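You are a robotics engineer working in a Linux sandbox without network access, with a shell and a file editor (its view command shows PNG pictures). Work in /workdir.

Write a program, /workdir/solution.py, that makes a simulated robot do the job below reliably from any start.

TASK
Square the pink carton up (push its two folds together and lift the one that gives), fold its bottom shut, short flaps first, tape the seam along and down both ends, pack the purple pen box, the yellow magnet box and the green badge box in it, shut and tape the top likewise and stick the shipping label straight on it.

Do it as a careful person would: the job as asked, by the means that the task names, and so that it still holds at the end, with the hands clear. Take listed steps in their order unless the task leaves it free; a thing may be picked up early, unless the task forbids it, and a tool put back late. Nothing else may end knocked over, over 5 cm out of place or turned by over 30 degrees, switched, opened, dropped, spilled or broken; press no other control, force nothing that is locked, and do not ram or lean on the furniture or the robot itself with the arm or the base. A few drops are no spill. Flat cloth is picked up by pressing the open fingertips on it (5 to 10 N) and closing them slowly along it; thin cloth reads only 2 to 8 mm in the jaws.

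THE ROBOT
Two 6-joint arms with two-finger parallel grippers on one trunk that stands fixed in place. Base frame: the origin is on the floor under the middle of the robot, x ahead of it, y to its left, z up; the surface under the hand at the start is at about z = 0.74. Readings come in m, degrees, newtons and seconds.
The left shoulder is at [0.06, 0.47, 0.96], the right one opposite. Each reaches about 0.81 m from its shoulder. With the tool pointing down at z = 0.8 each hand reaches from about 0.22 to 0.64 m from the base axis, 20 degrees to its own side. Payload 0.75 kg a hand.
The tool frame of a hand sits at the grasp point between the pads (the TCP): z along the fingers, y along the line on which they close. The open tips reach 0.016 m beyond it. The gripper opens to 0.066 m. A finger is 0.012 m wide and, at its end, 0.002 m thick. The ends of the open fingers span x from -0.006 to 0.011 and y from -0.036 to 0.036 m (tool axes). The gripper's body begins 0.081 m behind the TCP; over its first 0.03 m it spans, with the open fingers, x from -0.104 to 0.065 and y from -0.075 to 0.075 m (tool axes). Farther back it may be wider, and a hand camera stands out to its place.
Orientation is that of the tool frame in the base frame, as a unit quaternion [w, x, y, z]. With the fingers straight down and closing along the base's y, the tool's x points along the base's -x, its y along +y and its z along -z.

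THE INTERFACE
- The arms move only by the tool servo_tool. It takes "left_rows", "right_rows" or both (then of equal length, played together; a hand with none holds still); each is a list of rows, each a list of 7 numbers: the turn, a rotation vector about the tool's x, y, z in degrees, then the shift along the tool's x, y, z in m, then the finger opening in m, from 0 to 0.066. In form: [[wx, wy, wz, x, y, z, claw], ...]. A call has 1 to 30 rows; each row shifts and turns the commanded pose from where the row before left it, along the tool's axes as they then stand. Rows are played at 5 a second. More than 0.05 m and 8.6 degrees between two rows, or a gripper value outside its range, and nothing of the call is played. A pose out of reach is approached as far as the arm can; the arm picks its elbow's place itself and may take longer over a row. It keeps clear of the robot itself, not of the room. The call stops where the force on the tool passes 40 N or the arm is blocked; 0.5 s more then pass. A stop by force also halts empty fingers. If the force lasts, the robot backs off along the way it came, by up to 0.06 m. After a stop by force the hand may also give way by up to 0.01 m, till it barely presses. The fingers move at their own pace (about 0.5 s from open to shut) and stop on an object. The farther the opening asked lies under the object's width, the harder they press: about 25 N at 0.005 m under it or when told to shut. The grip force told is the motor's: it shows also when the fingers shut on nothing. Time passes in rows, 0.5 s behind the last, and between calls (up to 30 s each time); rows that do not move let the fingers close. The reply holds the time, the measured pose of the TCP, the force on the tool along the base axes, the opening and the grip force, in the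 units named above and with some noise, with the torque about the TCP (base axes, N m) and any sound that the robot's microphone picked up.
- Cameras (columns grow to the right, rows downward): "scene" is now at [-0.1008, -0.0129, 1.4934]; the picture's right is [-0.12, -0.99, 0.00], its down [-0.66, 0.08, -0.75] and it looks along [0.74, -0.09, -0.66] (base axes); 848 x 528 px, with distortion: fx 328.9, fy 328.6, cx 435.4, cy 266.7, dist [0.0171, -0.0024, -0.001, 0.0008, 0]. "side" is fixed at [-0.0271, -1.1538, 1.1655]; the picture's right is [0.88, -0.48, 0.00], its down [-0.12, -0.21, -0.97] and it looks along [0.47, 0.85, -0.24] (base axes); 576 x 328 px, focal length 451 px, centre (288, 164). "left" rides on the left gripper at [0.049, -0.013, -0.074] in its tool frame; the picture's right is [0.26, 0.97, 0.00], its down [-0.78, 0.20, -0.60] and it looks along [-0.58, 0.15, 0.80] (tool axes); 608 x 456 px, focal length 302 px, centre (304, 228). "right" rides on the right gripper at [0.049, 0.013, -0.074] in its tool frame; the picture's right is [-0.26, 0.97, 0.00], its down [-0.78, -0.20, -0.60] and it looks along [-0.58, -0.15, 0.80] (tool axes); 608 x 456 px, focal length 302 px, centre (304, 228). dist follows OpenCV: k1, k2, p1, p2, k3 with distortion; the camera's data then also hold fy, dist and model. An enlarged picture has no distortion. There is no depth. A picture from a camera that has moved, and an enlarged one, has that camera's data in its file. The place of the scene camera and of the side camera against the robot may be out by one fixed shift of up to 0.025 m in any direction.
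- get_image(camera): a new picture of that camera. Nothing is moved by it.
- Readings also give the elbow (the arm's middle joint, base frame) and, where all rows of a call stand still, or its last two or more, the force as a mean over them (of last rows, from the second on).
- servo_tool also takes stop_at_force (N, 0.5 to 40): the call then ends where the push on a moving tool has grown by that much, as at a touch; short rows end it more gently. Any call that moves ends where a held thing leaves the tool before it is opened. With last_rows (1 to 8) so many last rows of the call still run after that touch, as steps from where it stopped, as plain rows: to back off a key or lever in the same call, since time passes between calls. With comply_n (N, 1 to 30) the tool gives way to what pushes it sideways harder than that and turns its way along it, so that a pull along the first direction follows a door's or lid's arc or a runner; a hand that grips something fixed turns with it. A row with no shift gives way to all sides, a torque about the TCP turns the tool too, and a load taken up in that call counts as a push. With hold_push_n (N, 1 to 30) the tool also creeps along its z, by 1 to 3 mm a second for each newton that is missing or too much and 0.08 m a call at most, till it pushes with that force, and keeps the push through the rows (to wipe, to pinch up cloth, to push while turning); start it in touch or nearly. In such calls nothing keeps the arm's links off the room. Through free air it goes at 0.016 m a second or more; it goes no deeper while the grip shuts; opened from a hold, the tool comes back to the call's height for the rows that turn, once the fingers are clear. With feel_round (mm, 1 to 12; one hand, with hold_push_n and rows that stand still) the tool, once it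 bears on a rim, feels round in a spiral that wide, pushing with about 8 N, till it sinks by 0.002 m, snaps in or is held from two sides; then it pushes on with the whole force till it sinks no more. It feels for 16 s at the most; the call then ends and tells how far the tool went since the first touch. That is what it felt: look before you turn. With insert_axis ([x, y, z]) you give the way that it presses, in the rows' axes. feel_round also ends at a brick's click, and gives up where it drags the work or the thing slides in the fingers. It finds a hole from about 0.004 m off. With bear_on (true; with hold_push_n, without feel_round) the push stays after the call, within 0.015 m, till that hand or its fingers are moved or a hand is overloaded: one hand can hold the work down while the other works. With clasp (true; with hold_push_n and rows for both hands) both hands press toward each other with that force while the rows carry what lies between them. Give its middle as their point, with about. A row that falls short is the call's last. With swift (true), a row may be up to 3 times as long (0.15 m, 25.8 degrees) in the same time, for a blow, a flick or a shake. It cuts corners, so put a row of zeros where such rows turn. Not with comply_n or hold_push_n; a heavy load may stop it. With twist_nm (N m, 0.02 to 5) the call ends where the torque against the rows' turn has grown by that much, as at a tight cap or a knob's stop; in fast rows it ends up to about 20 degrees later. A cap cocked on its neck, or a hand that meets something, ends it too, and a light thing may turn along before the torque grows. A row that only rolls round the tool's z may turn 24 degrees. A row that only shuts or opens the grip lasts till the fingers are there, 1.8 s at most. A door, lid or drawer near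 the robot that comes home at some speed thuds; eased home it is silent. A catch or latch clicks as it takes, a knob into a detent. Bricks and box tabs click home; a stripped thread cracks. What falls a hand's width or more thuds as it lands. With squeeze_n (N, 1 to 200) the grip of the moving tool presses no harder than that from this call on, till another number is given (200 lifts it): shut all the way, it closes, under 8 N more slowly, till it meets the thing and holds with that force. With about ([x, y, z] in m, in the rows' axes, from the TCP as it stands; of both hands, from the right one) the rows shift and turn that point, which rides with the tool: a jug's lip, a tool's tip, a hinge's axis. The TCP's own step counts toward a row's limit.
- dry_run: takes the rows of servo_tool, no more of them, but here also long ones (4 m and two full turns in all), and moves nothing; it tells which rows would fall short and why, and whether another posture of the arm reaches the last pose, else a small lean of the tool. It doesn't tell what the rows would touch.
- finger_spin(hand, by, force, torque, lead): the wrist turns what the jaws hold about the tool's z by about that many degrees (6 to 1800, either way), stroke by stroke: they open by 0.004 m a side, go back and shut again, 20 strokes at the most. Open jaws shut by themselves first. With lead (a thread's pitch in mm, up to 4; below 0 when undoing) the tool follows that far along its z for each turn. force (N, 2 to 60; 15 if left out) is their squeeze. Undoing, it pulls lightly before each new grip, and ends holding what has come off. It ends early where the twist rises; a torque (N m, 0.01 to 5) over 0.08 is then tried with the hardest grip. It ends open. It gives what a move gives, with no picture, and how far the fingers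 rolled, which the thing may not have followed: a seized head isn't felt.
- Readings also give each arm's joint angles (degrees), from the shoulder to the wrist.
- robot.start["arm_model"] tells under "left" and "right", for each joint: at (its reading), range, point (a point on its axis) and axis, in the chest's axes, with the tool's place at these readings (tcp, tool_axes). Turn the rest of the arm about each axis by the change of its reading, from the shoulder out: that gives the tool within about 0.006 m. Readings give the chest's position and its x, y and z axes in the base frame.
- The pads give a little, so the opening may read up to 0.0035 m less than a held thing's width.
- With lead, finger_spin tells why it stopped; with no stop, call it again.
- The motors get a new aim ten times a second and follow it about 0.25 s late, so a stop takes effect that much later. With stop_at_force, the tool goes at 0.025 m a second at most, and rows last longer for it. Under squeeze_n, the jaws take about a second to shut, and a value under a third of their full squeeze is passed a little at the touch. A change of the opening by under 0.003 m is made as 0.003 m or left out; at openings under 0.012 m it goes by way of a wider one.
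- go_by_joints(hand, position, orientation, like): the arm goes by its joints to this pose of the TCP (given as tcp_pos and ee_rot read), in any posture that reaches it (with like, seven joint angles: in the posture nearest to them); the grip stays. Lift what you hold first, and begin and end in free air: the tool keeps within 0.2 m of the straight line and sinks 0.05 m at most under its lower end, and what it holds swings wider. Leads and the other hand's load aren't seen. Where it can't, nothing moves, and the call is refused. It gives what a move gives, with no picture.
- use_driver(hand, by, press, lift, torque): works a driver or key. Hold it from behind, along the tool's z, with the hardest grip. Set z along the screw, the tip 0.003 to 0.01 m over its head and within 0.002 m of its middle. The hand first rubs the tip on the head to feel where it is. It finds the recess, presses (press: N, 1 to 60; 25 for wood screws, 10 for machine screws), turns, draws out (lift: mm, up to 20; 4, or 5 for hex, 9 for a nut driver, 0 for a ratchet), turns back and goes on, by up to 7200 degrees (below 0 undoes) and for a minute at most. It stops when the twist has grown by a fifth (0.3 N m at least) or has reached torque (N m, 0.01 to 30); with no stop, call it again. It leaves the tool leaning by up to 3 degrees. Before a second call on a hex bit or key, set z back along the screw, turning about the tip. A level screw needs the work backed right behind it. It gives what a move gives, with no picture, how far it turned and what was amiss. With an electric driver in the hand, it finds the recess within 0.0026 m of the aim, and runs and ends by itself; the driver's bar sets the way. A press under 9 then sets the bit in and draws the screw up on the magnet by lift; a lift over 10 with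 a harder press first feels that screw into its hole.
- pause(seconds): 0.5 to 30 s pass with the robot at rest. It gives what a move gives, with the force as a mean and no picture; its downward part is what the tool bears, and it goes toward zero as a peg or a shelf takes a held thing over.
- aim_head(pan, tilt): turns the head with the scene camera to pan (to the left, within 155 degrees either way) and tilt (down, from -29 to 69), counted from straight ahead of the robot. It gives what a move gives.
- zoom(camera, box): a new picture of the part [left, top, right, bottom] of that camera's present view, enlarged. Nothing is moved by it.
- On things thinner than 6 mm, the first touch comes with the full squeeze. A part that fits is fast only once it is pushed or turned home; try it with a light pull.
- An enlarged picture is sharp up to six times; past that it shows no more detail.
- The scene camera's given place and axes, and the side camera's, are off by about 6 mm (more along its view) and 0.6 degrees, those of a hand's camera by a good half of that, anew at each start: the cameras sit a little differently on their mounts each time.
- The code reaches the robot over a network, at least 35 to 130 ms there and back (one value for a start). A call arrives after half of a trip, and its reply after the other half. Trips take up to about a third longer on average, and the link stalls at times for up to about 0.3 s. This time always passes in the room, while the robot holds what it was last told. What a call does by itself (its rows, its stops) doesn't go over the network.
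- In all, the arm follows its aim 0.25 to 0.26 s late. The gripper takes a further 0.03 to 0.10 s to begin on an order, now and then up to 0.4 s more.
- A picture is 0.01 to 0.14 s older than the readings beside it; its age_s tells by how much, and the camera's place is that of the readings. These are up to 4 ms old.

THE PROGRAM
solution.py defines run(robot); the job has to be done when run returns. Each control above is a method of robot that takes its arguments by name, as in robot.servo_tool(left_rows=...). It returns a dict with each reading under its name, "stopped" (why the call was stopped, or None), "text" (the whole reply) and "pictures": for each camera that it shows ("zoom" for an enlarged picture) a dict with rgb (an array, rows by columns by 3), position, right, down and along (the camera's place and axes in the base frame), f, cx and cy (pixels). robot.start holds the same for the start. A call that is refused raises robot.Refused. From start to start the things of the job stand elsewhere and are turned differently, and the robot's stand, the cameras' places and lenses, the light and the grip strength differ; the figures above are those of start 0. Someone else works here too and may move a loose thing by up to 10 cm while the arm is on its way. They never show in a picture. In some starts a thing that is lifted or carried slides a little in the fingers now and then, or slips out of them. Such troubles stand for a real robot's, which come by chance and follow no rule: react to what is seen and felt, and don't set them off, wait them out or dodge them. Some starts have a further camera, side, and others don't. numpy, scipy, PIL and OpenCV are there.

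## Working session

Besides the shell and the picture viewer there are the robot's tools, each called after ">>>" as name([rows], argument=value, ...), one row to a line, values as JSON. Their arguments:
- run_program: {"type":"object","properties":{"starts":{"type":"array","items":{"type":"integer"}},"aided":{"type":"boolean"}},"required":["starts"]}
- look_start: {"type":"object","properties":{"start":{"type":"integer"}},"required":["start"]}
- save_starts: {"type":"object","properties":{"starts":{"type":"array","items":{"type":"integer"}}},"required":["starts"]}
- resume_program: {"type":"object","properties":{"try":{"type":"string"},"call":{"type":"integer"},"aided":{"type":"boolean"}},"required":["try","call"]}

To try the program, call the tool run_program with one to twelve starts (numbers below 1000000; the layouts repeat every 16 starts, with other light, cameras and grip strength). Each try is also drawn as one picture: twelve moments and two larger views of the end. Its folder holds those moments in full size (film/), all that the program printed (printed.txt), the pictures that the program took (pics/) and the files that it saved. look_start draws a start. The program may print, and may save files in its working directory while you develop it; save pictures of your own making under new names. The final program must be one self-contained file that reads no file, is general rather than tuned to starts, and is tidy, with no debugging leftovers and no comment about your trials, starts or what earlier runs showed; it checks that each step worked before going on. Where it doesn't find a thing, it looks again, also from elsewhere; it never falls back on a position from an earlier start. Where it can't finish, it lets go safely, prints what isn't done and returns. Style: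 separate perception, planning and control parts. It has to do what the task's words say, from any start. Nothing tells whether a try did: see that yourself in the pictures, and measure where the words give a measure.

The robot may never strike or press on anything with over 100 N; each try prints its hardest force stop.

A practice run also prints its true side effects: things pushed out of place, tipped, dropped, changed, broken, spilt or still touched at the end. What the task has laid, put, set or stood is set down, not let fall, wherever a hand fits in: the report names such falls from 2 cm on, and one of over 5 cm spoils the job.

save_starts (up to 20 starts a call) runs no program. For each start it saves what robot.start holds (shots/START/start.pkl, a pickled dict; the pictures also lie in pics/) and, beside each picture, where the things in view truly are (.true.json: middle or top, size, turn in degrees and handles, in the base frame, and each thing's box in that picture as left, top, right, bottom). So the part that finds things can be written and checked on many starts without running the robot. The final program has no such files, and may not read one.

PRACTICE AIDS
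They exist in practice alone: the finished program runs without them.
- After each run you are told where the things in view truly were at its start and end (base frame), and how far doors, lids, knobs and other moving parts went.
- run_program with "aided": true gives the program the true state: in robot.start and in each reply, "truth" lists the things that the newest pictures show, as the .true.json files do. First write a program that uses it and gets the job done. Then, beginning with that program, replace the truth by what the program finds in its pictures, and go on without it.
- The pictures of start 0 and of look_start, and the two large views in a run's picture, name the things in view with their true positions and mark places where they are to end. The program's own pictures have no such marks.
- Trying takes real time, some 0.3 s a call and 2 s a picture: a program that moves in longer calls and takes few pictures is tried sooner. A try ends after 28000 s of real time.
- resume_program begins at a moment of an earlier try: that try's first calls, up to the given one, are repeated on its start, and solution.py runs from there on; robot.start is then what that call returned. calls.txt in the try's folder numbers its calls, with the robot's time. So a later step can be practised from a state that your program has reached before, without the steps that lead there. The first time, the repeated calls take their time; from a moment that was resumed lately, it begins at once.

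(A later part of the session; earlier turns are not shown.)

```bash
cd /workdir; cat dev/plan.py
```

```text
from core import *

# ------------------------------------------------------- the things' shapes

TABLE = 0.74
LENGTH, WIDTH, HEIGHT, FLAP, CARD = 0.24, 0.17, 0.101, 0.085, 0.004
SHORT_HINGE, LONG_HINGE = 0.0465, 0.0515     # from the carton's middle, along its tube
LID = LONG_HINGE + CARD / 2                  # the outside of the shut long flaps
ON_FLAPS, UPRIGHT = TABLE + FLAP + LONG_HINGE, TABLE + LID    # height of the carton's middle
ROLLER = 0.012
BOXES = {'purple': (0.165, 0.036, 0.03), 'yellow': (0.075, 0.05, 0.032), 'green': (0.055, 0.05, 0.036)}
HAND_SHAPE = np.array([[0, s * 0.036, TIP] for s in (-1, 1)] + [[0, s * 0.076, -0.08] for s in (-1, 1)] + [[0.064, 0, -0.07], [-0.104, 0, -0.09]])
LABEL, FEEDER = (0.114, 0.076), (0.118, 0.12, 0.075)


class Place(namedtuple('Place', 'middle yaw size', defaults=[None])):
    """An upright frame: u along the thing, a across it to the left."""

    @property
    def u(self):
        return along(self.yaw)

    @property
    def a(self):
        return along(self.yaw + 90)

    def at(self, u=0.0, a=0.0, z=0.0):
        return self.middle + self.u * u + self.a * a + Z * z

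    def toward(self, other, t):
        return Place(self.middle + (other.middle - self.middle) * t, self.yaw + wrap(other.yaw - self.yaw) * t)

    def near(self, other, distance, turn, period=360):
        return np.linalg.norm(other.middle - self.middle) < distance and abs(wrap(other.yaw - self.yaw, period)) < turn


# ---------------------------------------------------------------- planning

def tips(point, R, grip=None, push=(0, 0, 0)):
    """The way that puts the fingertips at point."""
    return Way(point - R @ Z * TIP, R, grip, np.array(push, float))


def follow(hand, q, ways):
    """The least room, in degrees, that the joints have along the ways when they begin at q."""
    room = joint_room(q)
    for a, b in zip(ways, ways[1:]):
        steps = 1 + int(max(np.linalg.norm(b.p - a.p) / 0.03, angle_between(a.R, b.R) / 10))
        for t in np.arange(1, steps + 1) / steps:
            after = inverse(hand, a.p + (b.p - a.p) * t, slerp(a.R, b.R, t), q)
            if after is None:
                return -90.0
            room, q = min(room, joint_room(after), 45 - np.abs(after - q).max(), abs(after[4]) - 4), after
    return room


def best_posture(hand, ways):
    """The joints to begin with that leave most room along the ways, and that room."""
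    q = inverse(hand, ways[0].p, ways[0].R, np.array([0, 0, 90, 0, 60, 0]))
    if q is None:
        return None, -90.0
    postures = (q, np.r_[q[:3], wrap(q[3] + 180), -q[4], wrap(q[5] + 180)])
    return max(((q, follow(hand, q, ways)) for q in postures), key=lambda result: min(result[1], 15) + (result[0][4] > 0))


def in_a_row(plan):
    """A plan is a list of ways, or a tuple of such lists, one for each stage."""
    return sum(plan, []) if isinstance(plan, tuple) else plan


def roomiest(hand, plans):
    """The first plan that leaves the joints room enough, or else the one that leaves most."""
    best = None
    for plan in plans:
        room = best_posture(hand, in_a_row(plan))[1]
        if best is None or room > best[0]:
            best = room, plan
        if room >= 12:
            break
    return best[1]


def lifted(way, by):
    return Way(way.p + by, way.R, way.grip, np.zeros(3))


def plan_retreat(hand, q, back):
    """Back along the fingers, and then up as far as is needed to clear the carton and the arm reaches."""
    p, R = forward(hand, q)
    ways = [Way(p, R)]
    for point in [p - R @ Z * back + Z * 0.01] + [np.r_[(p - R @ Z * back)[:2], z] for z in np.arange(p[2] + 0.06, 1.09, 0.04)]:
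        if follow(hand, q, ways + [Way(point, R)]) > 1:
            ways.append(Way(point, R))
    return ways


def flap_point(carton, inward, angle, radius, off=0.0):
    """A point off the outside of the upper flap that shuts toward inward, and the way to push it."""
    long = abs(inward @ carton.a) > 0.5
    hinge = carton.at(z=LONG_HINGE if long else SHORT_HINGE) - inward * ((WIDTH if long else LENGTH) + CARD) / 2
    normal = inward * cosd(angle) - Z * sind(angle)
    return hinge + (Z * cosd(angle) + inward * sind(angle)) * radius - normal * off, normal


def plan_showing(hand, eye):
    """Postures in which the shut fingers show their point to the eye."""
    s = HANDS[hand]
    for x, y, z, toward, lean in ((0.4, 0.32, 0.85, 180, 20), (0.32, 0.3, 0.93, -70, 80), (0.52, 0.3, 0.87, -90, 45),
                                  (0.42, 0, 0.85, -90, 35), (0.43, -0.01, 0.96, -112, 85), (0.3, 0.05, 1, -95, 45),
                                  (0.36, 0.2, 0.86, 90, 35), (0.46, 0.2, 0.93, -10, 88), (0.3, -0.1, 0.94, -25, 88)):
        point = np.array([x, s * y, z])
        yield tips(point, frame(leaning(along(s * toward), lean) @ Z, x=eye - point), SHUT)


def plan_overlook(hand, point, nearest):
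    """The hand points straight down from short of a point, which its camera sees."""
    toward = unit((point - shoulder(hand)) * [1, 1, 0])
    return roomiest(hand, ([Way(np.r_[point[:2], TABLE + 0.255] - toward * (nearest + more), leaning(toward, 0), OPEN)]
                           for more in (0, 0.03, 0.06, 0.1, 0.15)))


def outline(place, step=0.01):
    """Points round a thing's footprint."""
    us, across = (np.linspace(-s / 2, s / 2, int(s / step) + 2) for s in place.size[:2])
    return np.array([place.at(u, a) for u in us for a in across if u in us[[0, -1]] or a in across[[0, -1]]])


def distance_to(points, places):
    """How far the nearest of the points lies from the things' footprints."""
    return min(np.linalg.norm(np.maximum(np.abs((points - place.middle) @ np.array([place.u, place.a]).T)
                                         - np.array(place.size[:2]) / 2, 0), axis=1).min() for place in places)


def plan_box_grip(box, pitch, roll=0.0, above=0.0, grip=None):
    """The fingertips on both long sides of a box."""
    return tips(box.at(z=above), rot(box.u, roll) @ leaning(box.u, pitch), grip)


def choose_box_grip(box, others, pitch):
    """The box's frame turned to suit the left hand, and the hand's pitch and roll: as near to upright as it reaches."""
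    best = None
    for turn in range(0, 360, 90 if box.size[0] < OPEN - 0.01 else 180):
        place = box._replace(yaw=wrap(box.yaw + turn))
        crowded = max(0, 0.015 - distance_to(np.array([place.at(u, a) for u in (-0.012, 0.012) for a in (-0.045, 0.045)]), others))
        for more in (0, 8, -8, 16, -16, 24, -24, 36, -36):
            for roll in (0, 5, -5, 10, -10, 20, -20):
                ways = [plan_box_grip(place, pitch + more, roll, above) for above in (0.09, 0)]
                cost = abs(more) + 3 * abs(roll) + abs(wrap(place.yaw + 30)) / 10 + 4000 * crowded + 15 * (turn % 180 > 0)
                if (best is None or cost < best[0]) and best_posture('left', ways)[1] > 8:
                    best = cost, place, pitch + more, roll
    require(best is not None, 'a box is out of reach')
    return best[1:]


def plan_parking(box, others):
    """The nearest free place to the left of the work."""
    places = [Place(np.array([x, y, box.middle[2]]), -15, box.size) for x in (0.38, 0.42, 0.46, 0.5) for y in np.arange(0.27, 0.43, 0.025)]

    def cost(place):
        crowded = max(0, 0.045 - distance_to(outline(place), others))
        return np.linalg.norm(place.middle - box.middle) + 20 * crowded + 5 * max(0, 0.36 - place.at(-box.size[0] / 2)[0])
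    return min(places, key=cost)


def plan_drag(flat, goal, hand):
    """A hand comes down on the flat carton, draws it to goal and rises again."""
    def ways(u, z, swing, lean):
        def on(place, above, push=(0, 0, 0)):
            return tips(place.at(u, 0, z + above), leaning(along(place.yaw + swing), lean), OPEN, push)
        pull = 3 * unit(goal.at(u) - flat.at(u)) - Z * 9
        return [on(flat, 0.09), on(flat, 0.015), on(flat, 0, -Z * 9), *(on(flat.toward(goal, t), 0, pull) for t in (0.1, 0.4, 0.7, 1)),
                on(goal, 0, -Z * 6), on(goal, 0.003), on(goal, 0.09)]
    if hand == 'right':
        return ways(0.2, 0.015, 90, 12)
    return roomiest(hand, (ways(-0.075, 0.011, swing, lean) for swing, lean in ((25, 30), (45, 33), (60, 36), (60, 42))))


def plan_fold(flat, hand, point, lean, push=(0, 0, 0)):
    """Both fingers of a hand against a fold, with the edge of their flanks at point."""
    s = HANDS[hand]
    R = frame(s * flat.u * sind(lean) - Z * cosd(lean), x=-flat.u)
    p = point - R @ fold_contact(hand)
    lowest = min((p + R @ [x, 0, TIP])[2] for x in (-0.005, 0.01))
    return Way(p + Z * max(0, TABLE - lowest), R, OPEN, np.array(push, float))


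def fold_contact(hand):
    """Where a fold meets the fingers' flanks, in the tool's axes."""
    return np.array([-0.005, 0, 0.013] if hand == 'left' else [0.011, 0, 0.008])


def plan_corner(flat, fold, angle, push):
    """The right hand's flanks over the corner that rises as the tube opens to angle from its left fold."""
    lean, up = np.interp(angle, (30, 75, 92), (4, -18, -38)), np.interp(angle, (30, 92), (0, 0.012))
    corner = fold + flat.u * (LENGTH + CARD) + (flat.u * cosd(angle) + Z * sind(angle)) * (WIDTH + CARD)
    way = plan_fold(flat, 'right', corner, lean, push)
    return way._replace(p=way.p - way.R @ [0.31 * up, 0, -up])


def plan_pinch(carton, hand, flare, lean, grip=None, out=0.0, force=0.0):
    """A hand round the edge of the long flap of its side, with the flap turned outward by flare."""
    s = HANDS[hand]
    point, normal = flap_point(carton, -s * carton.a, -flare, FLAP - 0.024)
    R = rot(carton.u, -s * (3 + 0.45 * min(flare, 20))) @ leaning(carton.u, lean)
    return tips(point - carton.u * 0.07 + carton.a * s * out, R, grip, -normal * force)


def plan_carry(carton, goal, hand, flare, bend):
    """A hand's ways to pinch its flap, to draw the carton to goal, and to bend the flap outward and let go."""
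    def stages(lean):
        take = plan_pinch(carton, hand, flare, lean)
        draw = [lifted(plan_pinch(carton.toward(goal, t), hand, flare, lean), Z * 0.004) for t in np.linspace(0, 1, 5)]
        bent = [plan_pinch(goal, hand, angle, lean, 0.03, 0.013, angle / 14) for angle in (25, 50) if bend]
        free = plan_pinch(goal, hand, 22 if bend else flare, lean, 0.05)
        return ([lifted(take, Z * 0.05)._replace(grip=OPEN), take], draw + [plan_pinch(goal, hand, flare, lean)],
                bent, [free, lifted(free, Z * 0.05)])
    return roomiest(hand, map(stages, (30, 34, 38, 42) if hand == 'left' else (-5, -15)))


def plan_short_flap(carton, hand, last):
    """From outside the short flap at the hand's end to well past shut, with the fingers' ends square to it at first."""
    inward, ways = HANDS[hand] * carton.u, []
    for angle, radius, lean, swing, off, force in (
            (0, 0.066, 74, 0, 0.035, 0), (3, 0.066, 74, 0, 0.004, 1), (30, 0.064, 62, 0, 0.004, 3), (55, 0.058, 46, 0, 0.004, 4),
            (90, 0.05, 28, -10, 0.005, 4), (120, 0.047, 14, -20, 0.008, 4), (last, 0.047, 5, -20, 0.011, 4)):
        point, normal = flap_point(carton, inward, angle, radius, off)
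        ways.append(tips(point, leaning(rot(Z, swing) @ inward, lean), 0.025, normal * force))
    return ways


def plan_long_flap(carton, hand, stances):
    inward, ways = -HANDS[hand] * carton.a, []
    for angle, radius, lean, off, force in stances:
        point, normal = flap_point(carton, inward, angle, radius, off)
        swing = np.interp(angle, (30, 90), (4, 14)) if hand == 'left' else max(0, -22 - carton.yaw) + np.interp(angle, (0, 30, 55), (0, 4, 0))
        ways.append(tips(point - carton.u * (0.005 if hand == 'left' else 0.02), leaning(rot(Z, swing) @ inward, lean), 0.04, normal * force))
    return ways


def plan_hold(carton, stances):
    """The left hand's fingertips over the carton's top, leaning in from its near end or, swung round, from its side."""
    return [tips(carton.at(u, a, LID + z), leaning(along(carton.yaw - swing), lean), grip, -Z * force)
            for u, a, z, swing, lean, grip, force in stances]


def plan_wedge(carton):
    """The fingers' flanks lie over the near short flap's hinge, which keeps that flap down and the carton in place."""
    above, near, down = plan_hold(carton, [(-0.1, 0.028, z, 8, 58, 0.014, 0) for z in (0.1, 0.03)] + [(-0.093, 0.028, -0.002, 8, 58, 0.014, 0)])
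    return [above, near] + [down._replace(push=-Z * 9 - carton.u * 1.5 - carton.a * brace) for brace in (0, 1, 1.5, 1, 0)]


def plan_back_stop(carton):
    """Close to the left long flap's hinge the left hand takes up the push on the right one."""
    return plan_long_flap(carton, 'left', [(0, 0.1, 80, 0.075, 0), (0, 0.034, 86, 0.04, 0), (0, 0.034, 86, 0.012, 0.3)] + [
        (0, radius, 86, 0.006, force) for radius, force in ((0.031, 2.5), (0.03, 3.9), (0.03, 2.6), (0.03, 0.5))])


def plan_first_flap(carton):
    return plan_long_flap(carton, 'right', [(0, 0.1, 80, 0.075, 0), (0, 0.068, 88, 0.06, 0), (0, 0.068, 88, 0.04, 0), (0, 0.065, 84, 0.005, 2.5),
                                            (30, 0.062, 62, 0.005, 4.5), (55, 0.06, 45, 0.004, 4.5), (90, 0.058, 29, 0.003, 13)])


def plan_climb(carton):
    """From the wedge over the left long flap."""
    return plan_hold(carton, [(-0.105, 0.03, 0.04, 8, 52, 0.014, 0), (-0.11, 0.06, 0.115, 35, 34, 0.04, 0), (-0.03, 0.15, 0.115, 75, 55, 0.04, 0)])


def plan_second_flap(carton):
    return plan_long_flap(carton, 'left', [(0, 0.069, 86, 0.055, 0), (0, 0.069, 82, 0.006, 1.5), (30, 0.067, 65, 0.005, 4),
                                           (55, 0.063, 57, 0.005, 4.5), (90, 0.058, 52, 0.004, 7)])


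def plan_straddle(carton):
    """The left hand presses both long flaps down, a finger on each side of the seam."""
    return plan_long_flap(carton, 'left', [(60, 0.06, 55, 0.012, 0)]) + plan_hold(carton, [
        (-0.04, 0.06, 0.075, 60, 46, OPEN, 0), (-0.06, 0.035, 0.08, 35, 34, OPEN, 0), (-0.075, 0.01, 0.075, 10, 46, OPEN, 0),
        (-0.075, 0.006, 0.035, 10, 48, OPEN, 1), (-0.075, 0, 0.004, 10, 48, OPEN, 11)])


def plan_side_hold(carton):
    """The left hand keeps the carton in place, beside the tape's track."""
    return plan_hold(carton, [(-0.075, 0, 0.025, 10, 48, 0.02, 0), (-0.06, 0.066, 0.03, 35, 36, 0.012, 0),
                              (-0.01, 0.066, 0.025, 62, 48, 0.012, 0), (-0.01, 0.066, 0.003, 62, 48, 0.012, 13)])


def plan_clasp(middle, axis, half, turn, hand, tilt, force=0.0):
    """A hand on the wall that lies half from the middle along axis, rolled about the axis by turn."""
    inward = HANDS[hand] * axis
    R = rot(np.cross(Z, inward), tilt) @ rot(axis, turn) @ leaning(inward, 90)
    return tips(middle - inward * half, R, 0.05, inward * force)


def plan_slide(carton, goal):
    """Both hands clasp the carton by its long walls, as near to their middle as the left one reaches, and slide it to goal."""
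    def ways(hand, u):
        def on(share, off, above, force=0.0):
            place = carton.toward(goal, share)
            return plan_clasp(place.at(u, 0, 0.025 + above), -place.a, WIDTH / 2 + CARD + off, 0, hand, 16, force)
        return [on(0, 0.035, 0.13), on(0, 0.025, 0), *(on(share, 0, 0, 6.5) for share in (0, 0.5, 1)), on(1, 0.025, 0), on(1, 0.035, 0.13)]
    u = next((u for u in (-0.01, -0.035, -0.06) if best_posture('left', ways('left', u))[1] > 5), -0.085)
    return {hand: ways(hand, u) for hand in HANDS}


def plan_stand_up(tube, goal):
    """The left hand pinches the lying tube's upper long flap, and swings the tube onto its top flaps."""
    def ways(swing, side):
        def on(share, turn, bend, above=0.0, back=0.0, grip=None):
            place = tube.toward(goal, share)
            body, flap = rot(place.u, -turn), rot(place.u, bend - turn)
            height = TABLE + (LONG_HINGE + FLAP) * sind(turn) + (WIDTH / 2 + CARD) * cosd(turn)
            hinge = np.r_[place.middle[:2], height + above] + body @ (Z * (WIDTH + CARD) / 2 - place.a * LONG_HINGE)
            R = flap @ frame(along(place.yaw + 90 - swing), y=side * Z)
            return tips(hinge - place.u * 0.045 - flap @ place.a * (FLAP - 0.024) - R @ Z * back, R, grip)
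        return [on(0, 0, -8, 0.06, 0.06, OPEN), on(0, 0, -5, 0, 0.05), on(0, 0, -4),
                on(0, 8, 0, 0.012), on(0.1, 28, 2, 0.02), on(0.3, 50, 2, 0.02), on(0.65, 70, 2, 0.02), on(1, 90, 2, 0.018),
                on(1, 90, 0, -0.002), on(1, 90, 0, grip=0.04), on(1, 90, 0, 0, 0.06)]
    return roomiest('left', (ways(swing, side) for swing in (15, 24, 32) for side in (1, -1)))


def plan_turn_over(carton, goal, hand):
    """Clasp the carton by its long walls, and turn it onto its bottom."""
    half, first, last = WIDTH / 2 + CARD, carton.at(z=-0.012), goal.at(z=0.012)
    high, turn = carton.toward(goal, 0.5), 180 if hand == 'left' else 155
    high = Place(np.r_[high.middle[:2], 0.96], high.yaw)
    return [plan_clasp(*step[:4], hand, *step[4:]) for step in (
        (first + Z * 0.12, -carton.a, half + 0.06, turn, 15), (first, -carton.a, half + 0.025, turn, 10),
        (first, -carton.a, half, turn, 10, 6), (first + Z * 0.04, -carton.a, half, turn, 5, 6),
        *((high.middle, -high.a, half, turn - done, 0, 6) for done in (0, 60, 120, 180)),
        (last + Z * 0.025, -goal.a, half, turn - 180, 17, 6), (last, -goal.a, half, turn - 180, 20, 6),
        (last, -goal.a, half + 0.03, turn - 180, 20), (last + Z * 0.15, -goal.a, half + 0.07, turn - 180, 25))]


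PACKING = {'purple': (-0.033, -0.04, 5, -22), 'yellow': (-0.056, 0.032, -7, 17), 'green': (0.018, 0.032, 12, 17)}


def plan_packing(carton, name, size, above, force=0.0):
    """The left hand with a box over its place in the carton, leaning so as to clear the flaps."""
    u, a, pitch, roll = PACKING[name]
    _, width, height = size
    rest = 2 * CARD - LID + (height * cosd(roll) + width * abs(sind(roll))) / 2
    u, pitch = np.interp(above, (0.02, 0.07), (u, u / 3)), np.interp(above, (0.02, 0.11), (pitch, max(pitch, 3)))
    roll = np.interp(above, (0.11, 0.21), (roll, min(roll, -8)))
    return plan_box_grip(Place(carton.at(u, a, rest), carton.yaw), pitch, roll, above)._replace(push=-Z * force)


GUN_GRIP, GUN_MASS, GUN_WEIGHT = np.array([-0.19, 0.033, -0.004]), np.array([-0.12, 0.045, 0]), 4.5
GUN_ROLL, GUN_HANDLE = np.array([-0.107, 0.0615, 0]), np.array([-0.235, 0.033, 0])
GUN_PLATE = np.array([[x, y, -0.028] for x, y in ((-0.185, 0.016), (-0.185, 0.07), (-0.073, 0.07), (0.003, 0.006), (-0.003, -0.004))])
GUN_RESTS = ((0, 0), (0, 180), (22, -90), (6, 90))    # rise of the roller's end and turn about the handle
GUN_LEVEL = 0.029    # of its middle plane, as it lies
GUN_FLEX = 8.5       # degrees by which the handle yields in the fingers, per N m
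GUN_PRY = 3400       # degrees by which it turns in a weak grip, per m that it pries the fingers apart
GUN_CREEP = 0.01     # how far it creeps out through them as it is raised
GRIP_AXES = frame([cosd(92), 0, -sind(92)], x=X)


class Hold(namedtuple('Hold', 'grip axes')):
    """The gun's grip point and its axes (x from the handle to the roller, y toward the blade) in the tool's axes."""

    @property
    def roller(self):
        return self.grip - self.axes @ GUN_GRIP

    @property
    def slid(self):
        """How far the handle has slid out through the fingers."""
        return self.grip @ self.axes @ X

    def moved(self, aside, swing, out):
        return Hold(self.grip + self.axes @ rot(Y, swing) @ [out, 0, aside], self.axes @ rot(Y, swing))

    def twisted(self, degrees):
        return Hold(self.grip, self.axes @ rot(Z, degrees))


FRESH_HOLD = Hold(np.zeros(3), GRIP_AXES.T @ rot(Z, -2))


def plan_gun_lift(gun, slid=0.0):
    """From above the lying gun to its handle, and on till it stands upright on its roller."""
    lying, held_at = rot(Z, gun.yaw), GUN_GRIP - X * slid
    grip = Way(gun.middle + lying @ held_at, lying @ rot(X, 8) @ GRIP_AXES, 0.05, np.zeros(3))
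    end, raised = -Z * 0.026, []
    for roll, pitch, yaw, up in ((18, 10, -10, 0), (40, 16, -25, 0), (70, 24, -40, 0.001), (88, 30, -48, 0.003), (90, 35, -52, 0.07)):
        R = rot(Z, yaw) @ lying @ rot(Y, pitch) @ rot(X, roll)
        raised.append(Way(gun.middle + end + Z * (up + ROLLER * sind(roll)) + R @ (held_at - end), R @ GRIP_AXES, SHUT, np.zeros(3)))
    return [lifted(grip, Z * 0.12), lifted(grip, Z * 0.035), grip], raised


def plan_gun_pinch(point, across, pitch, roll, side):
    """The fingers close along the heading across, pitched toward where a gun that lies on its plate has its roller."""
    ahead = along(across - 90)
    return Way(point, rot(ahead, roll) @ frame(ahead * sind(pitch) - Z * cosd(pitch), y=side * along(across)), None, np.zeros(3))


def plan_gun_fetches(roller, axes, place):
    """Plans for a gun that is out of its place, the best first: each has the ways down to it, those to carry it and those to lay it down."""
    on_edge = abs(axes[2, 1]) > abs(axes[2, 2])
    across, ahead = heading(axes[:, 2 if on_edge else 1]), along(heading(axes[:, 0]))
    handle, head, clearing = roller + axes @ [-0.25, 0.033, 0], roller + axes @ [-0.008, 0.008, 0], place.at(-0.19, 0.033)

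    def hang_and_lay(grip, side, turn):
        hanging = clearing + Z * 0.285
        return ([grip._replace(p=np.r_[(0.8 * handle + 0.2 * hanging)[:2], hanging[2]])]
                + [plan_gun_pinch(hanging, across + turn * t, 0, 0, side) for t in np.linspace(0, 1, 4)],
                [plan_gun_pinch(place.at(-0.25 * cosd(slope), 0.033, 0.25 * sind(slope) + above), across + turn, lean, 0, side)
                 for slope, above, lean in ((58, 0.04, 50), (52, 0, 45), (25, 0, 25), (0, 0, 8))])

    def tip_over(grip, side, turn):
        there = clearing - rot(Z, turn) @ ahead * 0.1 + Z * 0.015
        return ([lifted(grip, Z * 0.01), plan_gun_pinch(there + along(across + turn) * 0.03, across + turn, 0, 0, side)],
                [plan_gun_pinch(there, across + turn, 0, 48, side)])

    def drag(grip, side, turn):
        ends = (Place(roller, across - 90), Place(place.middle, across - 90 + turn))
        stations = [ends[0].toward(ends[1], t) for t in np.linspace(0, 1, 4)]
        ways = [Way(there.at(*GUN_GRIP + Z * 0.003), rot(Z, there.yaw - ends[0].yaw) @ grip.R, None, np.zeros(3)) for there in stations]
        return [grip], ways + [lifted(ways[-1], -Z * 0.004)]

    def haul(grip, side, turn):
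        return [grip], [plan_gun_pinch(np.r_[(clearing + ahead * 0.12)[:2], grip.p[2] + 0.003], across, 0, 0, side)]

    home = wrap(place.yaw + 90 - across)
    methods = [(handle, tip_over, (0, 50, -50)) if on_edge else (handle, hang_and_lay, (home, home - 360 * np.sign(home))),
               (head + Z * 0.008, haul, (0,))]
    if axes[2, 2] > 0.9:
        methods.insert(0, (roller + axes @ GUN_GRIP, drag, (home,)))
    for point, move, turns in methods:
        for roll, pitch, side, turn in product((0, 12, -12, 22, -22), (0, 20, -20, 35, -35), (1, -1), turns):
            grip = plan_gun_pinch(point, across, pitch, roll, side)
            yield [lifted(grip, Z * above) for above in (0.11, 0.04, 0)], *move(grip, side, turn)


def choose_gun_fetch(roller, axes, place, carton):
    """The first plan that the right arm reaches with the hand clear of the carton."""
    for plan in plan_gun_fetches(roller, axes, place):
        grip = plan[0][-1]
        low = [point for point in grip.p + HAND_SHAPE @ grip.R.T if point[2] < carton.middle[2] + LID + FLAP / 2]
        if distance_to(np.array(low), [carton]) > 0.005 and best_posture('right', in_a_row(plan))[1] > 6:
            return plan
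    raise Trouble('the tape gun lies out of reach')


def gun_flex(axes, push):
    """The turn of the gun in the fingers, in its own axes, under its weight and a push of its roller."""
    torque = np.cross(GUN_MASS - GUN_GRIP, axes.T @ -Z * GUN_WEIGHT) + np.cross(-GUN_GRIP, axes.T @ -np.asarray(push, float))
    return rot(Z, GUN_FLEX * torque[2])


def gun_axes(travel, tilt):
    """The gun upright, its handle leaning by tilt toward the way of travel."""
    return frame(np.cross(Z, travel), x=-Z * cosd(tilt) - travel * sind(tilt))


def gun_way(hold, roller, travel, tilt, push=(0, 0, 0)):
    """The way that puts the gun's roller at a point."""
    axes = gun_axes(travel, tilt)
    R = axes @ gun_flex(axes, push).T @ hold.axes.T
    return Way(roller + axes @ GUN_GRIP - R @ hold.grip, R, SHUT, np.array(push, float))


def held_gun(hold, p, R, push):
    """The roller and the axes of the gun in a tool at p, R."""
    unloaded = R @ hold.axes
    axes = unloaded @ gun_flex(unloaded, push)
    return p + R @ hold.grip - axes @ GUN_GRIP, axes


def plan_tape(carton, hold, u, z, tilt, along_push=0.0, down=0.0, a=0.0):
    return gun_way(hold, carton.at(u, a, LID + z), -carton.u, tilt, carton.u * along_push - Z * down)


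def top_tilt(u):
    return float(np.interp(u, (-0.09, -0.03, 0.04, 0.106), (43, 35, 25, 15)))


def plan_gun_approach(carton, hold):
    """Low over the table, round the carton's corner to its far end."""
    low = TABLE + 0.06 - carton.at(z=LID)[2]
    return [plan_tape(carton, hold, 0.19, low, tilt, a=a) for a, tilt in ((-0.2, 30), (-0.13, 0))] + [plan_tape(carton, hold, 0.19, -0.044, -15, a=-0.13)]


def plan_gun_return(carton, hold, roller):
    """The gun's ways to get clear of the carton, and those toward its place."""
    u, a, z = np.array([carton.u, carton.a, Z]) @ (roller - carton.at(z=LID))
    beside = plan_tape(carton, hold, 0.19, TABLE + 0.06 - carton.at(z=LID)[2], 30, a=-0.2)
    if u > LENGTH / 2 or a < -WIDTH / 2:
        return [plan_tape(carton, hold, 0.19, z, -5, a=min(a, side)) for side in (0, -0.13)], [beside]
    past = [plan_tape(carton, hold, 0.14, 0.04, 30, a=-0.15), beside]
    if u > -0.1:
        return [plan_tape(carton, hold, u, 0.05, np.interp(u, (-0.09, 0.1), (45, 12)))], past
    over = plan_tape(carton, hold, -0.05, 0.06, 25)
    return ([plan_tape(carton, hold, *stance) for stance in ((-0.155, z, 42), (-0.18, max(z, -0.02), 42), (-0.18, 0.05, 35))],
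            [over._replace(R=rot(carton.u, 16) @ over.R)] + past)


def plan_far_look(carton):
    """The right hand's camera looks at the carton's far end."""
    points = (carton.at(u, a, LID + 0.025) for u, a in ((0.225, -0.11), (0.205, -0.125), (0.19, -0.145)))
    return roomiest('right', ([Way(point, leaning(unit((carton.at(LENGTH / 2) - point) * [1, 1, 0]), 0), OPEN)] for point in points))


def label_spot(carton):
    return Place(carton.at(0, -0.039, LID), carton.yaw)


def plan_labelling(label, carton):
    """The left hand's ways to the end of the label that stands out from its feeder, to lift it off, and to lay it on.

    The drooping label's free end touches down first; then the hand sinks, lets go and draws back.
    """
    def stages(swing):
        def pinch(place, u, z, tilt=18, grip=None):
            R = frame(place.u * cosd(tilt) - Z * sind(tilt), x=-place.a) @ rot(Y, swing)
            return tips(place.at(u - LABEL[0] / 2 - 0.005 * abs(sind(swing)), 0, z), R, grip)
        return ([pinch(label, u, z, grip=0.03) for u, z in ((-0.04, 0.08), (-0.03, 0), (0.012, 0))],
                [pinch(label, u, z) for u, z in ((0.012, 0.03), (0, 0.08), (-0.06, 0.14))],
                [pinch(label_spot(carton), *stance) for stance in (
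                    (0.03, 0.15), (0.03, 0.08), (0.03, 0.056), (0.02, 0.035, 22), (0.015, 0.012, 28),
                    (0.015, 0.016, 28, 0.016), (-0.03, 0.025, 28), (-0.05, 0.12, 35))])
    return roomiest('left', map(stages, (0, 10, 20, 26, 32, 38, -10)))


def plan_smoothing(label, u, above, force=0.0):
    return tips(label.at(u, 0, above), leaning(label.u, -15), 0.045, -Z * force)
```

```bash
cd /workdir; cat dev/vision.py
```

```text
from plan import *

from scipy.ndimage import binary_fill_holes
from scipy.optimize import least_squares

# -------------------------------------------------------------- perception

POINT = np.array([0.003, 0, TIP])    # the middle of the shut fingers' ends, in the tool's axes
COLOURS = {'pink': (350, 21, 0.17), 'purple': (269, 24, 0.22), 'yellow': (48, 9, 0.3), 'green': (116, 30, 0.22),
           'orange': (28, 10, 0.5), 'teal': (183, 16, 0.33)}    # hue, its spread, least saturation


class Screen(np.ndarray):
    """The corners of a solid that hides those before it in a list."""


class View:
    """A picture with its colours balanced, and the camera that took it."""

    def __init__(self, picture, white, correction=np.zeros(6), decoys=()):
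        self.position = picture['position'] + correction[:3]
        self.axes = turned(correction[3:]) @ np.array([picture['right'], picture['down'], picture['along']])
        self.f, self.centre = picture['f'], np.array([picture['cx'], picture['cy']])
        self.rgb = cv2.GaussianBlur(picture['rgb'].astype(np.float32), (0, 0), 1.0) / np.float32(white)
        hue, saturation, self.value = cv2.split(cv2.cvtColor(self.rgb, cv2.COLOR_RGB2HSV))
        self.masks = {name: (np.abs(wrap(hue - middle)) < spread) & (saturation > least) & (saturation * self.value > 0.06)
                      for name, (middle, spread, least) in COLOURS.items()}
        self.coloured = np.any(list(self.masks.values()), axis=0)
        self.dark = (self.value < 0.45) & ~self.coloured
        self.plain = ~self.coloured & ~self.dark
        self.masks['pink'] &= self.cover(decoys) == 0

    def project(self, points):
        local = (np.asarray(points) - self.position) @ self.axes.T
        return self.centre + self.f * local[..., :2] / np.maximum(local[..., 2:], 0.02)

    def on_level(self, pixels, z):
        """Where the pixels' rays meet the height z."""
        rays = np.c_[(np.asarray(pixels) - self.centre) / self.f, np.ones(len(pixels))] @ self.axes
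        return self.position + rays * (z - self.position[2]) / np.minimum(rays[:, 2:], -1e-3)

    def pixel_size(self, point):
        return (point - self.position) @ self.axes[2] / self.f

    def cover(self, solids):
        """The pixels that convex solids take up."""
        canvas = np.zeros(self.value.shape, np.uint8)
        for points in solids:
            cv2.fillConvexPoly(canvas, cv2.convexHull(np.int32(self.project(points) * 16)), int(not isinstance(points, Screen)), shift=4)
        return canvas

    def layer(self, colour, behind=False):
        """Where a colour is seen, and where it would be: the plain background, or that behind, shows round it."""
        _, parts, statistics, _ = cv2.connectedComponentsWithStats(np.uint8(self.masks[colour]))
        areas = np.r_[0, statistics[1:, cv2.CC_STAT_AREA]]
        mask = (areas > areas.max() / 12)[parts]
        tape = self.masks['orange'] & (colour == 'pink')
        enclosed = binary_fill_holes(cv2.morphologyEx(np.uint8(mask | tape), cv2.MORPH_CLOSE, np.ones((9, 9))))
        return mask, mask | (self.plain | behind) & ~enclosed


def blobs(mask, least=30):
    """The outlines of a mask's parts, the largest first."""
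    outlines = cv2.findContours(np.uint8(mask), cv2.RETR_EXTERNAL, cv2.CHAIN_APPROX_NONE)[0]
    return sorted((o[:, 0] for o in outlines if cv2.contourArea(o) > least), key=cv2.contourArea, reverse=True)


def filled_in(outline, shape):
    return cv2.fillConvexPoly(np.zeros(shape, np.uint8), cv2.convexHull(outline), 1) > 0


def rectangle(points):
    """The smallest rectangle round points on one level, with u along its longer side, and its sides."""
    middle, sides, angle = cv2.minAreaRect(np.float32(points[:, :2]))
    return Place(np.r_[middle, points[0, 2]], wrap(angle + 90 * (sides[1] > sides[0]), 180)), sorted(sides, reverse=True)


def fit(view, layers, model, guess, spread, grains):
    """Make the outlines of model(values), a list of solids for each layer, match the picture, from coarse to fine.

    Gives the values, and the share of the model's visible area that does not match.
    """
    guess, spread = np.array(guess, float), np.array(spread, float)
    corners = np.vstack(sum(model(guess), []))
    size, pixels = view.pixel_size(corners.mean(0)), view.project(corners)
    low = np.maximum(pixels.min(0) - 0.05 / size, 0).astype(int)
    high = np.maximum(pixels.max(0) + 0.05 / size, low + 1).astype(int)
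    window = np.s_[low[1]:high[1], low[0]:high[0]]
    seen, known = (np.float32([layer[k][window] for layer in layers]) for k in (0, 1))
    if min(seen.shape[1:]) * size < 0.04:
        return guess, 1.0

    def drawn(x):
        return np.float32([view.cover(solids)[window] for solids in model(guess + x * spread)]) * known

    def residuals(x, grain):
        scale = min(1, size / grain)
        small = [cv2.GaussianBlur(cv2.resize(image, None, fx=scale, fy=scale, interpolation=cv2.INTER_AREA), (0, 0), 1)
                 for image in drawn(x) - seen]
        return np.r_[np.ravel(small) * 0.25 * (grain / 0.002) ** 1.2, x]

    x = np.zeros(len(guess))
    reach = [np.abs(view.project(np.vstack(sum(model(guess + step), []))) - pixels).max() * size for step in np.diag(spread / 10)]
    for grain in grains:
        steps = np.diag(np.minimum(0.05 * grain / np.maximum(reach, 1e-6), 1))
        now = residuals(x, grain)
        for _ in range(8):
            slopes = np.array([(residuals(x + step, grain) - residuals(x - step, grain)) / (2 * step.sum()) for step in steps])
            change = -np.linalg.solve(slopes @ slopes.T, slopes @ now)
            trials = [(x + change * share, residuals(x + change * share, grain)) for share in (0.4, 1, 2)]
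            best, after = min(trials, key=lambda trial: trial[1] @ trial[1])
            if after @ after > 0.998 * (now @ now):
                break
            x, now = best, after
    model_area = drawn(x)
    return guess + x * spread, np.abs(model_area - seen).sum() / max(model_area.sum(), 1)


# the things' shapes as lists of convex solids

def block(middle, axes, size):
    return np.array([middle + axes @ (np.multiply([x, y, z], size) / 2) for x in (-1, 1) for y in (-1, 1) for z in (-1, 1)])


def drum(middle, axes, radius, length):
    return np.array([middle + axes @ (along(angle) * radius + Z * z) for angle in range(0, 360, 15) for z in (-length / 2, length / 2)])


def carton_solids(eye, middle, u, v, shear, flaps, others):
    """A tube and its flaps' faces toward the eye: those at one end stand at the given angles, the others all alike."""
    across, axis, body, faces = u * cosd(shear) + v * sind(shear), np.cross(u, v), [], []
    normal = np.cross(across, axis)
    walls = {'left': (across * WIDTH, v, u, LENGTH, LONG_HINGE), 'right': (-across * WIDTH, -v, u, LENGTH, LONG_HINGE),
             'far': (u * LENGTH, normal, across, WIDTH, SHORT_HINGE), 'near': (-u * LENGTH, -normal, across, WIDTH, SHORT_HINGE)}
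    for name, (offset, out, side, length, hinge) in walls.items():
        for end, angle in ((axis, flaps.get(name, 0)), (-axis, others)):
            crease, outside = middle + (offset + out * CARD) / 2 + end * hinge, out * cosd(angle) + end * sind(angle)
            body += [crease + (out * CARD + side * length * s) / 2 for s in (-1, 1)]
            start = crease + outside * np.sign((eye - crease) @ outside) * CARD / 2
            faces.append(np.array([start + side * s * (length - CARD) / 2 + (end * cosd(angle) - out * sind(angle)) * r
                                   for s in (-1, 1) for r in (-CARD / 2, FLAP)]))
    return [np.array(body)] + faces


def gun_solids(roller, axes):
    """The orange parts, roll and tape, and the teal ones, hub and handle."""
    roll = roller + axes @ GUN_ROLL
    web = np.vstack([drum(roller, axes, ROLLER, 0.048), block(roll + axes @ [-0.009, -0.051, 0], axes, np.array([0, 0, 0.048]))])
    return [[drum(roll, axes, 0.054, 0.048), web],
            [drum(roll, axes, 0.036, 0.05), block(roller + axes @ GUN_HANDLE, axes, np.array([0.12, 0.024, 0.036]))]]


# finding things in a view

def find_fingertips(view, p, R):
    """The pixel of the shut fingers' point, by the match of their dark wedge; None if it does not stand out."""
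    def wedge(length):
        return [[p + R @ [POINT[0] + x * (0.006 + 0.2 * back), y * (0.0012 + 0.33 * back), TIP - back]
                 for back in (0, length) for x in (-1, 1) for y in (-1, 1)]]

    tip = view.project(p + R @ POINT)
    size = view.pixel_size(p)
    inside, band = view.cover(wedge(0.014)), int(0.012 / size) | 1
    outside = cv2.dilate(inside, cv2.getStructuringElement(cv2.MORPH_ELLIPSE, (band, band))) > view.cover(wedge(0.04))
    if not inside.any():
        return None
    x, y, w, h = cv2.boundingRect(np.uint8(outside) | inside)
    template = np.float32(inside / inside.sum() - outside / outside.sum())[y:y + h, x:x + w]
    scores = cv2.matchTemplate(np.clip((0.85 - view.value) / 0.3, 0, 1) * ~view.coloured, template, cv2.TM_CCORR)
    rows, columns = np.indices(scores.shape)
    _, best, _, at = cv2.minMaxLoc(scores * (np.hypot(columns - x, rows - y) * size < 0.08))
    return tip + at - [x, y] if best > 0.68 else None


def calibration(sightings):
    """The camera's shift and turn, and each arm's joint offsets, that bring the fingertips onto their pixels."""
    spread = np.array([0.015] * 3 + [0.5] * 3 + [1, 0.3, 0.5, 2.5, 2, 0] * 2)

    def split(x):
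        camera, *offsets = np.split(x * spread, 3)
        return camera, dict(zip(HANDS, offsets))

    def misses(x):
        camera, offsets = split(x)
        for view, hand, q, pixel in sightings:
            p, R = forward(hand, q + offsets[hand])
            local = turned(camera[3:]) @ view.axes @ (p + R @ POINT - view.position - camera[:3])
            yield local[:2] - (pixel - view.centre) / view.f * local[2]

    while all(sum(hand == sighting[1] for sighting in sightings) >= 5 for hand in HANDS):
        x = least_squares(lambda x: np.r_[np.ravel(list(misses(x))) / 0.001, x], np.zeros(len(spread))).x
        off = np.linalg.norm(list(misses(x)), axis=1)
        if off.max() < 0.003:
            return split(x)
        sightings = sightings[:off.argmax()] + sightings[off.argmax() + 1:]
    return None


def table_white(picture):
    """The colour of the table, which stands for grey: the commonest of the light and pale ones."""
    samples = cv2.resize(np.float32(picture['rgb']), (32, 20), interpolation=cv2.INTER_AREA).reshape(-1, 3) + 1
    samples = samples[samples.max(1) > 0.45 * np.percentile(samples.max(1), 90)]
    paleness = samples.min(1) / samples.max(1)
    samples = samples[paleness > 0.85 * np.percentile(paleness, 85)]
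    looks = np.log(samples) - np.log(samples).mean(1, keepdims=True) * 0.75
    alike = np.abs(looks[:, None] - looks).max(2) < 0.04
    return np.median(samples[alike[alike.sum(1).argmax()]], axis=0)


def find_decoys(view):
    """Generous outlines of whatever is pink behind the work, like drawings of the carton."""
    outlines = [view.on_level(outline, TABLE) for outline in blobs(view.masks['pink'], 10)]
    return [1.3 * points - 0.3 * points.mean(0) for points in outlines if points[:, 0].min() > 0.68]


def find_table_edge(view):
    """How far ahead the table begins."""
    xs = np.arange(0.2, 0.45, 0.002)
    pixels = np.float32(view.project([[[x, y, TABLE] for x in xs] for y in np.linspace(-0.45, 0.4, 40)]))
    grey = cv2.remap(np.float32(view.plain & (view.value > 0.88)), pixels, None, cv2.INTER_NEAREST).mean(0)
    return xs[np.argmax(grey > grey.max() / 2)] if grey.max() > 0.25 else None


def on_table(view, mask, z, depth=0.82):
    """The mask's parts, largest first, as points on a level; those beyond the work's part of the table are left out."""
    for outline in blobs(cv2.morphologyEx(np.uint8(mask), cv2.MORPH_CLOSE, np.ones((3, 3)))):
        points = view.on_level(outline, z)
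        if 0.22 < points[:, 0].mean() < depth and abs(points[:, 1].mean()) < 0.75:
            yield outline, points


def find_box(view, name):
    """A box's place and its size as it lies, on its bottom or on a side."""
    length, width, height = BOXES[name]
    pixels = [outline for outline, _ in on_table(view, view.masks[name], TABLE + height / 2)]
    if not pixels:
        return None
    near = [p for p in pixels if np.linalg.norm(p.mean(0) - pixels[0].mean(0)) * view.pixel_size(X / 2 + Z * TABLE) < length]
    whole = filled_in(np.vstack(near), view.value.shape)
    first = rectangle(view.on_level(np.vstack(near), TABLE + height / 2))[0]
    layers, results = [(whole, whole | view.plain)], []
    for k, size in enumerate(([length, width, height], [length, height, width], [width, height, length])):
        for turn in (0, 45, 90, 135) if length < 0.1 else (0,):
            (x, y, yaw), misfit = fit(view, layers, lambda v: [[block([v[0], v[1], TABLE + size[2] / 2], rot(Z, v[2]), size)]],
                                      [*first.middle[:2], first.yaw + turn], [0.02, 0.02, 40], (0.003, 0.001))
            results.append((misfit + 0.03 * (k > 0), Place(np.array([x, y, TABLE + size[2] / 2]), wrap(yaw, 180), size)))
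        if min(misfit for misfit, _ in results) < 0.07:
            break
    misfit, box = min(results, key=lambda result: result[0])
    return box if misfit < 0.25 else None


def find_label(view, ground, z):
    """The bright label that lies level at the height z, within the outline of a mask."""
    for outline, points in on_table(view, ground, z):
        within = filled_in(outline, view.value.shape)
        paper = cv2.morphologyEx(np.uint8(within & view.plain & (view.value > 0.8)), cv2.MORPH_CLOSE, np.ones((5, 5)))
        for inner, points in on_table(view, cv2.morphologyEx(paper, cv2.MORPH_OPEN, np.ones((7, 7))), z):
            first, sides = rectangle(points)
            if abs(sides[0] - LABEL[0]) < 0.025 and abs(sides[1] - LABEL[1]) < 0.03:
                (x, y, yaw), misfit = fit(view, [(cv2.fillPoly(np.zeros_like(paper), [inner], 1), within)],
                                          lambda v: [[block([v[0], v[1], z], rot(Z, v[2]), [*LABEL, 0])]],
                                          [*first.middle[:2], first.yaw], [0.02, 0.02, 20], (0.003, 0.001))
                if misfit < 0.15:
                    return Place(np.array([x, y, z]), wrap(yaw, 180))
    return None


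def find_fed_label(view):
    feeder = cv2.morphologyEx(np.uint8((view.value < 0.62) & ~view.coloured), cv2.MORPH_OPEN, np.ones((3, 3)))
    return find_label(view, feeder, TABLE + FEEDER[2])


def find_lying_gun(view):
    """The roller and the axes of the gun: on its side plate as a rule, but after a fall on any of its sides."""
    level, layers = TABLE + GUN_LEVEL, [view.layer('orange'), view.layer('teal')]
    handle = next((points.mean(0) for _, points in on_table(view, view.masks['teal'], level, 0.95)), None)
    rolls = [points.mean(0) for _, points in on_table(view, view.masks['orange'], level, 0.95) if min(rectangle(points)[1]) > 0.04]
    if handle is None or not rolls:
        return None
    roll = min(rolls, key=lambda roll: np.linalg.norm(roll - handle))

    def matched(rise, turn, yaw):
        resting = rot(Y, -rise) @ rot(X, turn)
        height = TABLE + 0.004 * cosd(turn) ** 2 - np.vstack(sum(gun_solids(np.zeros(3), resting), []))[:, 2].min()

        def pose(v):
            axes = rot(Z, v[2]) @ resting
            return np.r_[v[:2] - (axes @ GUN_ROLL)[:2], height], axes

        def solids(v):
            roller, axes = pose(v)
            plate = (roller + GUN_PLATE @ axes.T).view(Screen)
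            return [layer + [plate] * int((view.position - plate[0]) @ axes[:, 2] < 0) for layer in gun_solids(roller, axes)]

        values, misfit = fit(view, layers, solids, [*roll[:2], yaw], [0.03, 0.03, 15], (0.012, 0.005, 0.0015))
        return misfit, pose(values)

    results = []
    for more in (0, 25, -25, 180):
        for rise, turn in GUN_RESTS:
            if not any(misfit < 0.25 for misfit, _ in results):
                results.append(matched(rise, turn, heading(roll - handle) - 12 * cosd(turn) + more))
    print('   gun misfit', [round(float(r[0]), 2) for r in results][-6:], np.round(min(results, key=lambda r: r[0])[1][0], 3), np.round(min(results, key=lambda r: r[0])[1][1][2], 1))  # dev
    misfit, gun = min(results, key=lambda result: result[0])
    return gun if misfit < 0.42 else None


def find_held_gun(view, carton, hold, p, R, push):
    """How the gun sits in a tool at p, R: it may have slid, and swung round the line on which the fingers close."""
    def solids(v):
        return gun_solids(*held_gun(hold.moved(*v), p, R, push))
    (orange, known), teal = (view.layer(colour, view.masks['pink']) for colour in ('orange', 'teal'))
    clear = view.cover([block(carton.at(z=LID - 0.03), rot(Z, carton.yaw), [LENGTH + 0.02, 0.064, 0.06])]) == 0
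    values, misfit = fit(view, [(orange & clear, known & clear), teal], solids, [0, 0, 0.06], [0.002, 8, 0.03], (0.012, 0.005, 0.002))
    print('   held', np.round(values * [1000, 1, 1000]), round(misfit, 2))  # dev
    aside, swing, out = values
    return hold.moved(aside, swing, out - GUN_CREEP if out > 0.026 else 0) if misfit < 0.7 else None


def pink_middle(view, z):
    return next((points.mean(0) for outline, points in on_table(view, view.masks['pink'], z) if max(rectangle(points)[1]) > 0.15), None)


def match_tube(view, middle, yaw, opening, doubt=30):
    """The misfit of a carton that lies on a long wall, its place, and how far it has opened."""
    def place(v):
        return Place(np.array([v[0], v[1], TABLE + CARD + WIDTH / 2 * sind(v[3])]), v[2])
    values, misfit = fit(view, [view.layer('pink')], lambda v: [carton_solids(view.position, place(v).middle, place(v).u, Z, v[3], {}, 0)],
                         [*middle[:2], yaw, opening], [0.05, 0.05, 20, doubt], (0.015, 0.006, 0.002))
    return misfit, place(values), values[3]


def find_tube(view):
    middle, results = pink_middle(view, TABLE + 0.06), []
    if middle is None:
        return None
    for yaw, opening in ((-90, 85), (-90, 15), (-65, 10), (-90, 45), (-65, 85), (-115, 85), (-115, 10), (-40, 85)):
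        results.append(match_tube(view, middle, yaw, opening))
        if results[-1][0] < 0.025:
            break
    print('   tube', [(round(float(r[0]), 3), round(r[2])) for r in results])  # dev
    best = min(results, key=lambda result: result[0])
    return best if best[0] < 0.12 else None


def find_carton(view, guess, flaps):
    """The misfit of a carton that stands as high as guess, its place, and the angles of its upper flaps."""
    height, layers, results = guess.middle[2], [view.layer('pink')], []
    spread = [0.03, 0.03, 15, 3 if height > UPRIGHT else 0.3, 12, 12, 12, 12]

    def solids(v):
        carton = Place(np.array([v[0], v[1], height]), v[2])
        return [carton_solids(view.position, carton.middle, carton.u, carton.a, v[3], dict(zip(flaps, v[4:])), 0 if height > UPRIGHT else 90)]

    middle = pink_middle(view, height)
    if middle is None:
        return None
    for start, turn in [(guess.middle, 0)] + [(middle, turn) for turn in (0, 30, -30, 60, -60, 90)]:
        values, misfit = fit(view, layers, solids, [*start[:2], wrap(guess.yaw + turn + 45, 180) - 45, 90, *flaps.values()], spread, (0.012, 0.005))
        for k in range(4, 8):
            for angle in (-20, 0, 30, 55) + (90,) * (k > 5):
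                trial, less = fit(view, layers, solids, np.r_[values[:k], angle, values[k + 1:]], spread, ())
                if less < misfit - 0.005:
                    values, misfit = trial, less
        results.append(fit(view, layers, solids, values, spread, (0.005, 0.002)))
        if results[-1][1] < 0.08:
            break
    values, misfit = min(results, key=lambda result: result[1])
    print('   carton', [round(float(r[1]), 3) for r in results], np.round(values[:2] * 1000), np.round(values[2:]))  # dev
    carton = Place(np.r_[values[:2], height], values[2], (LENGTH + 2 * CARD, WIDTH + 2 * CARD))
    return (misfit, carton, dict(zip(flaps, np.minimum(values[4:], 95)))) if misfit < 0.12 else None


def find_standing(view, guess, flaps):
    """The place of a carton that stands on its flaps; False if it is lying."""
    standing = find_carton(view, guess, flaps)
    lying = None if standing and standing[0] < 0.03 else find_tube(view)
    if standing and (not lying or standing[0] < lying[0]):
        return standing[1]
    return False if lying else None


def find_packed(view, carton, name):
    """True if the box shows in the carton's mouth; else its place on the table."""
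    mouth = view.cover([block(carton.at(z=LID + FLAP / 2), rot(Z, carton.yaw), [LENGTH, WIDTH, FLAP])]) > 0
    inside, area = view.masks[name] & mouth, view.pixel_size(carton.middle) ** 2
    if cv2.morphologyEx(np.uint8(inside), cv2.MORPH_OPEN, np.ones((3, 3))).sum() * area > max(4e-5, view.masks[name].sum() * area / 2):
        return True
    return find_box(view, name)


def taped(view, carton, spots, half):
    """The share of the spots (u, z) that tape crosses within half of the seam's line; it is much less blue than the card."""
    points = [[carton.at(u, a, LID + z) for a in np.arange(-half, half + 0.001, 0.004)] for u, z in spots]
    red, green, blue = cv2.remap(view.rgb, np.float32(view.project(points)), None, cv2.INTER_LINEAR).T
    print('   tape', ''.join('%x' % min(n, 15) for n in (green - blue > 0.13 * red).sum(0)))  # dev
    return np.mean((green - blue > 0.13 * red).sum(0) >= 7)


def seam_tape(view, carton):
    return taped(view, carton, [(u, 0) for u in np.arange(-0.11, 0.111, 0.004)], 0.018)


def end_is_taped(view, carton, end):
    """Whether the tape runs down the far (1) or the near (-1) end."""
    taped(view, carton, [(end * (LENGTH / 2 + CARD), -down) for down in np.arange(0, 0.1, 0.005)], 0.044)  # dev
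    return taped(view, carton, [(end * (LENGTH / 2 + CARD), -down) for down in np.arange(0.014, 0.036, 0.002)], 0.044) > 0.75


class Eyes:
    """Finds things with the head's camera and, where that fails, from elsewhere."""

    WHOLE = (np.array([0.48, -0.08, TABLE]), 0.38)
    OPEN_FLAPS = {'left': -15, 'right': -15, 'near': 0, 'far': 0}

    def __init__(self, arms):
        self.arms, self.correction, self.decoys, self.pan = arms, np.zeros(6), [], None

    def turn_head(self, pan):
        if pan != self.pan:
            self.arms.call('aim_head', pan=pan, tilt=50)
            self.pan, self.overview = pan, self.arms.call('get_image', camera='scene')['pictures']['scene']

    def zoom(self, point, half):
        """A picture that reaches half above and below a point."""
        whole = View(self.overview, 255, self.correction)
        size = np.array(whole.value.shape[::-1])
        reach = size * min(half / whole.pixel_size(point) / size[1], 0.49)
        middle = np.clip(whole.project(point), reach, size - reach)
        return self.arms.call('zoom', camera='scene', box=np.int32([middle - reach, middle + reach]).ravel().tolist())['pictures']['zoom']

    def view(self, point, half, pan=0):
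        self.turn_head(pan)
        return View(self.zoom(point, half), self.white, self.correction, self.decoys)

    def hand_view(self, hand):
        arm = self.arms[hand]
        picture, (p, R) = self.arms.call('get_image', camera=hand)['pictures'][hand], forward(hand, arm.q - arm.offset)
        placed = {key: arm.R @ R.T @ picture[key] for key in ('right', 'down', 'along')}
        return View({**picture, **placed, 'position': arm.p + arm.R @ R.T @ (picture['position'] - p)}, table_white(picture))

    def views(self, point, half):
        yield self.view(point, half)
        yield from (self.view(*self.WHOLE, pan) for pan in (0, 20, -20))
        yield from map(self.hand_view, HANDS)

    def find(self, what, finder, point=WHOLE[0], half=WHOLE[1]):
        found = next((found for found in map(finder, self.views(point, half)) if found is not None), None)
        require(found is not None, f'the {what} is not to be seen')
        return found

    def balance(self):
        self.turn_head(0)
        self.white = table_white(self.zoom(*self.WHOLE))

    def sighting(self, hand):
        """The view and the pixel of a hand's shut fingertips, with its joints as they read."""
        arm = self.arms[hand]
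        view = self.view(arm.tip, 0.11)
        pixel = find_fingertips(view, arm.p, arm.R)
        return [] if pixel is None else [(view, hand, arm.q, pixel)]

    def boxes(self, names):
        view = self.view(*self.WHOLE)
        return {name: find_box(view, name) or self.find(f'{name} box', lambda view: find_box(view, name)) for name in names}

    def carton(self, guess, flaps):
        return self.find('carton', lambda view: find_carton(view, guess, flaps), guess.at(z=0.01), 0.22)[1:]
```

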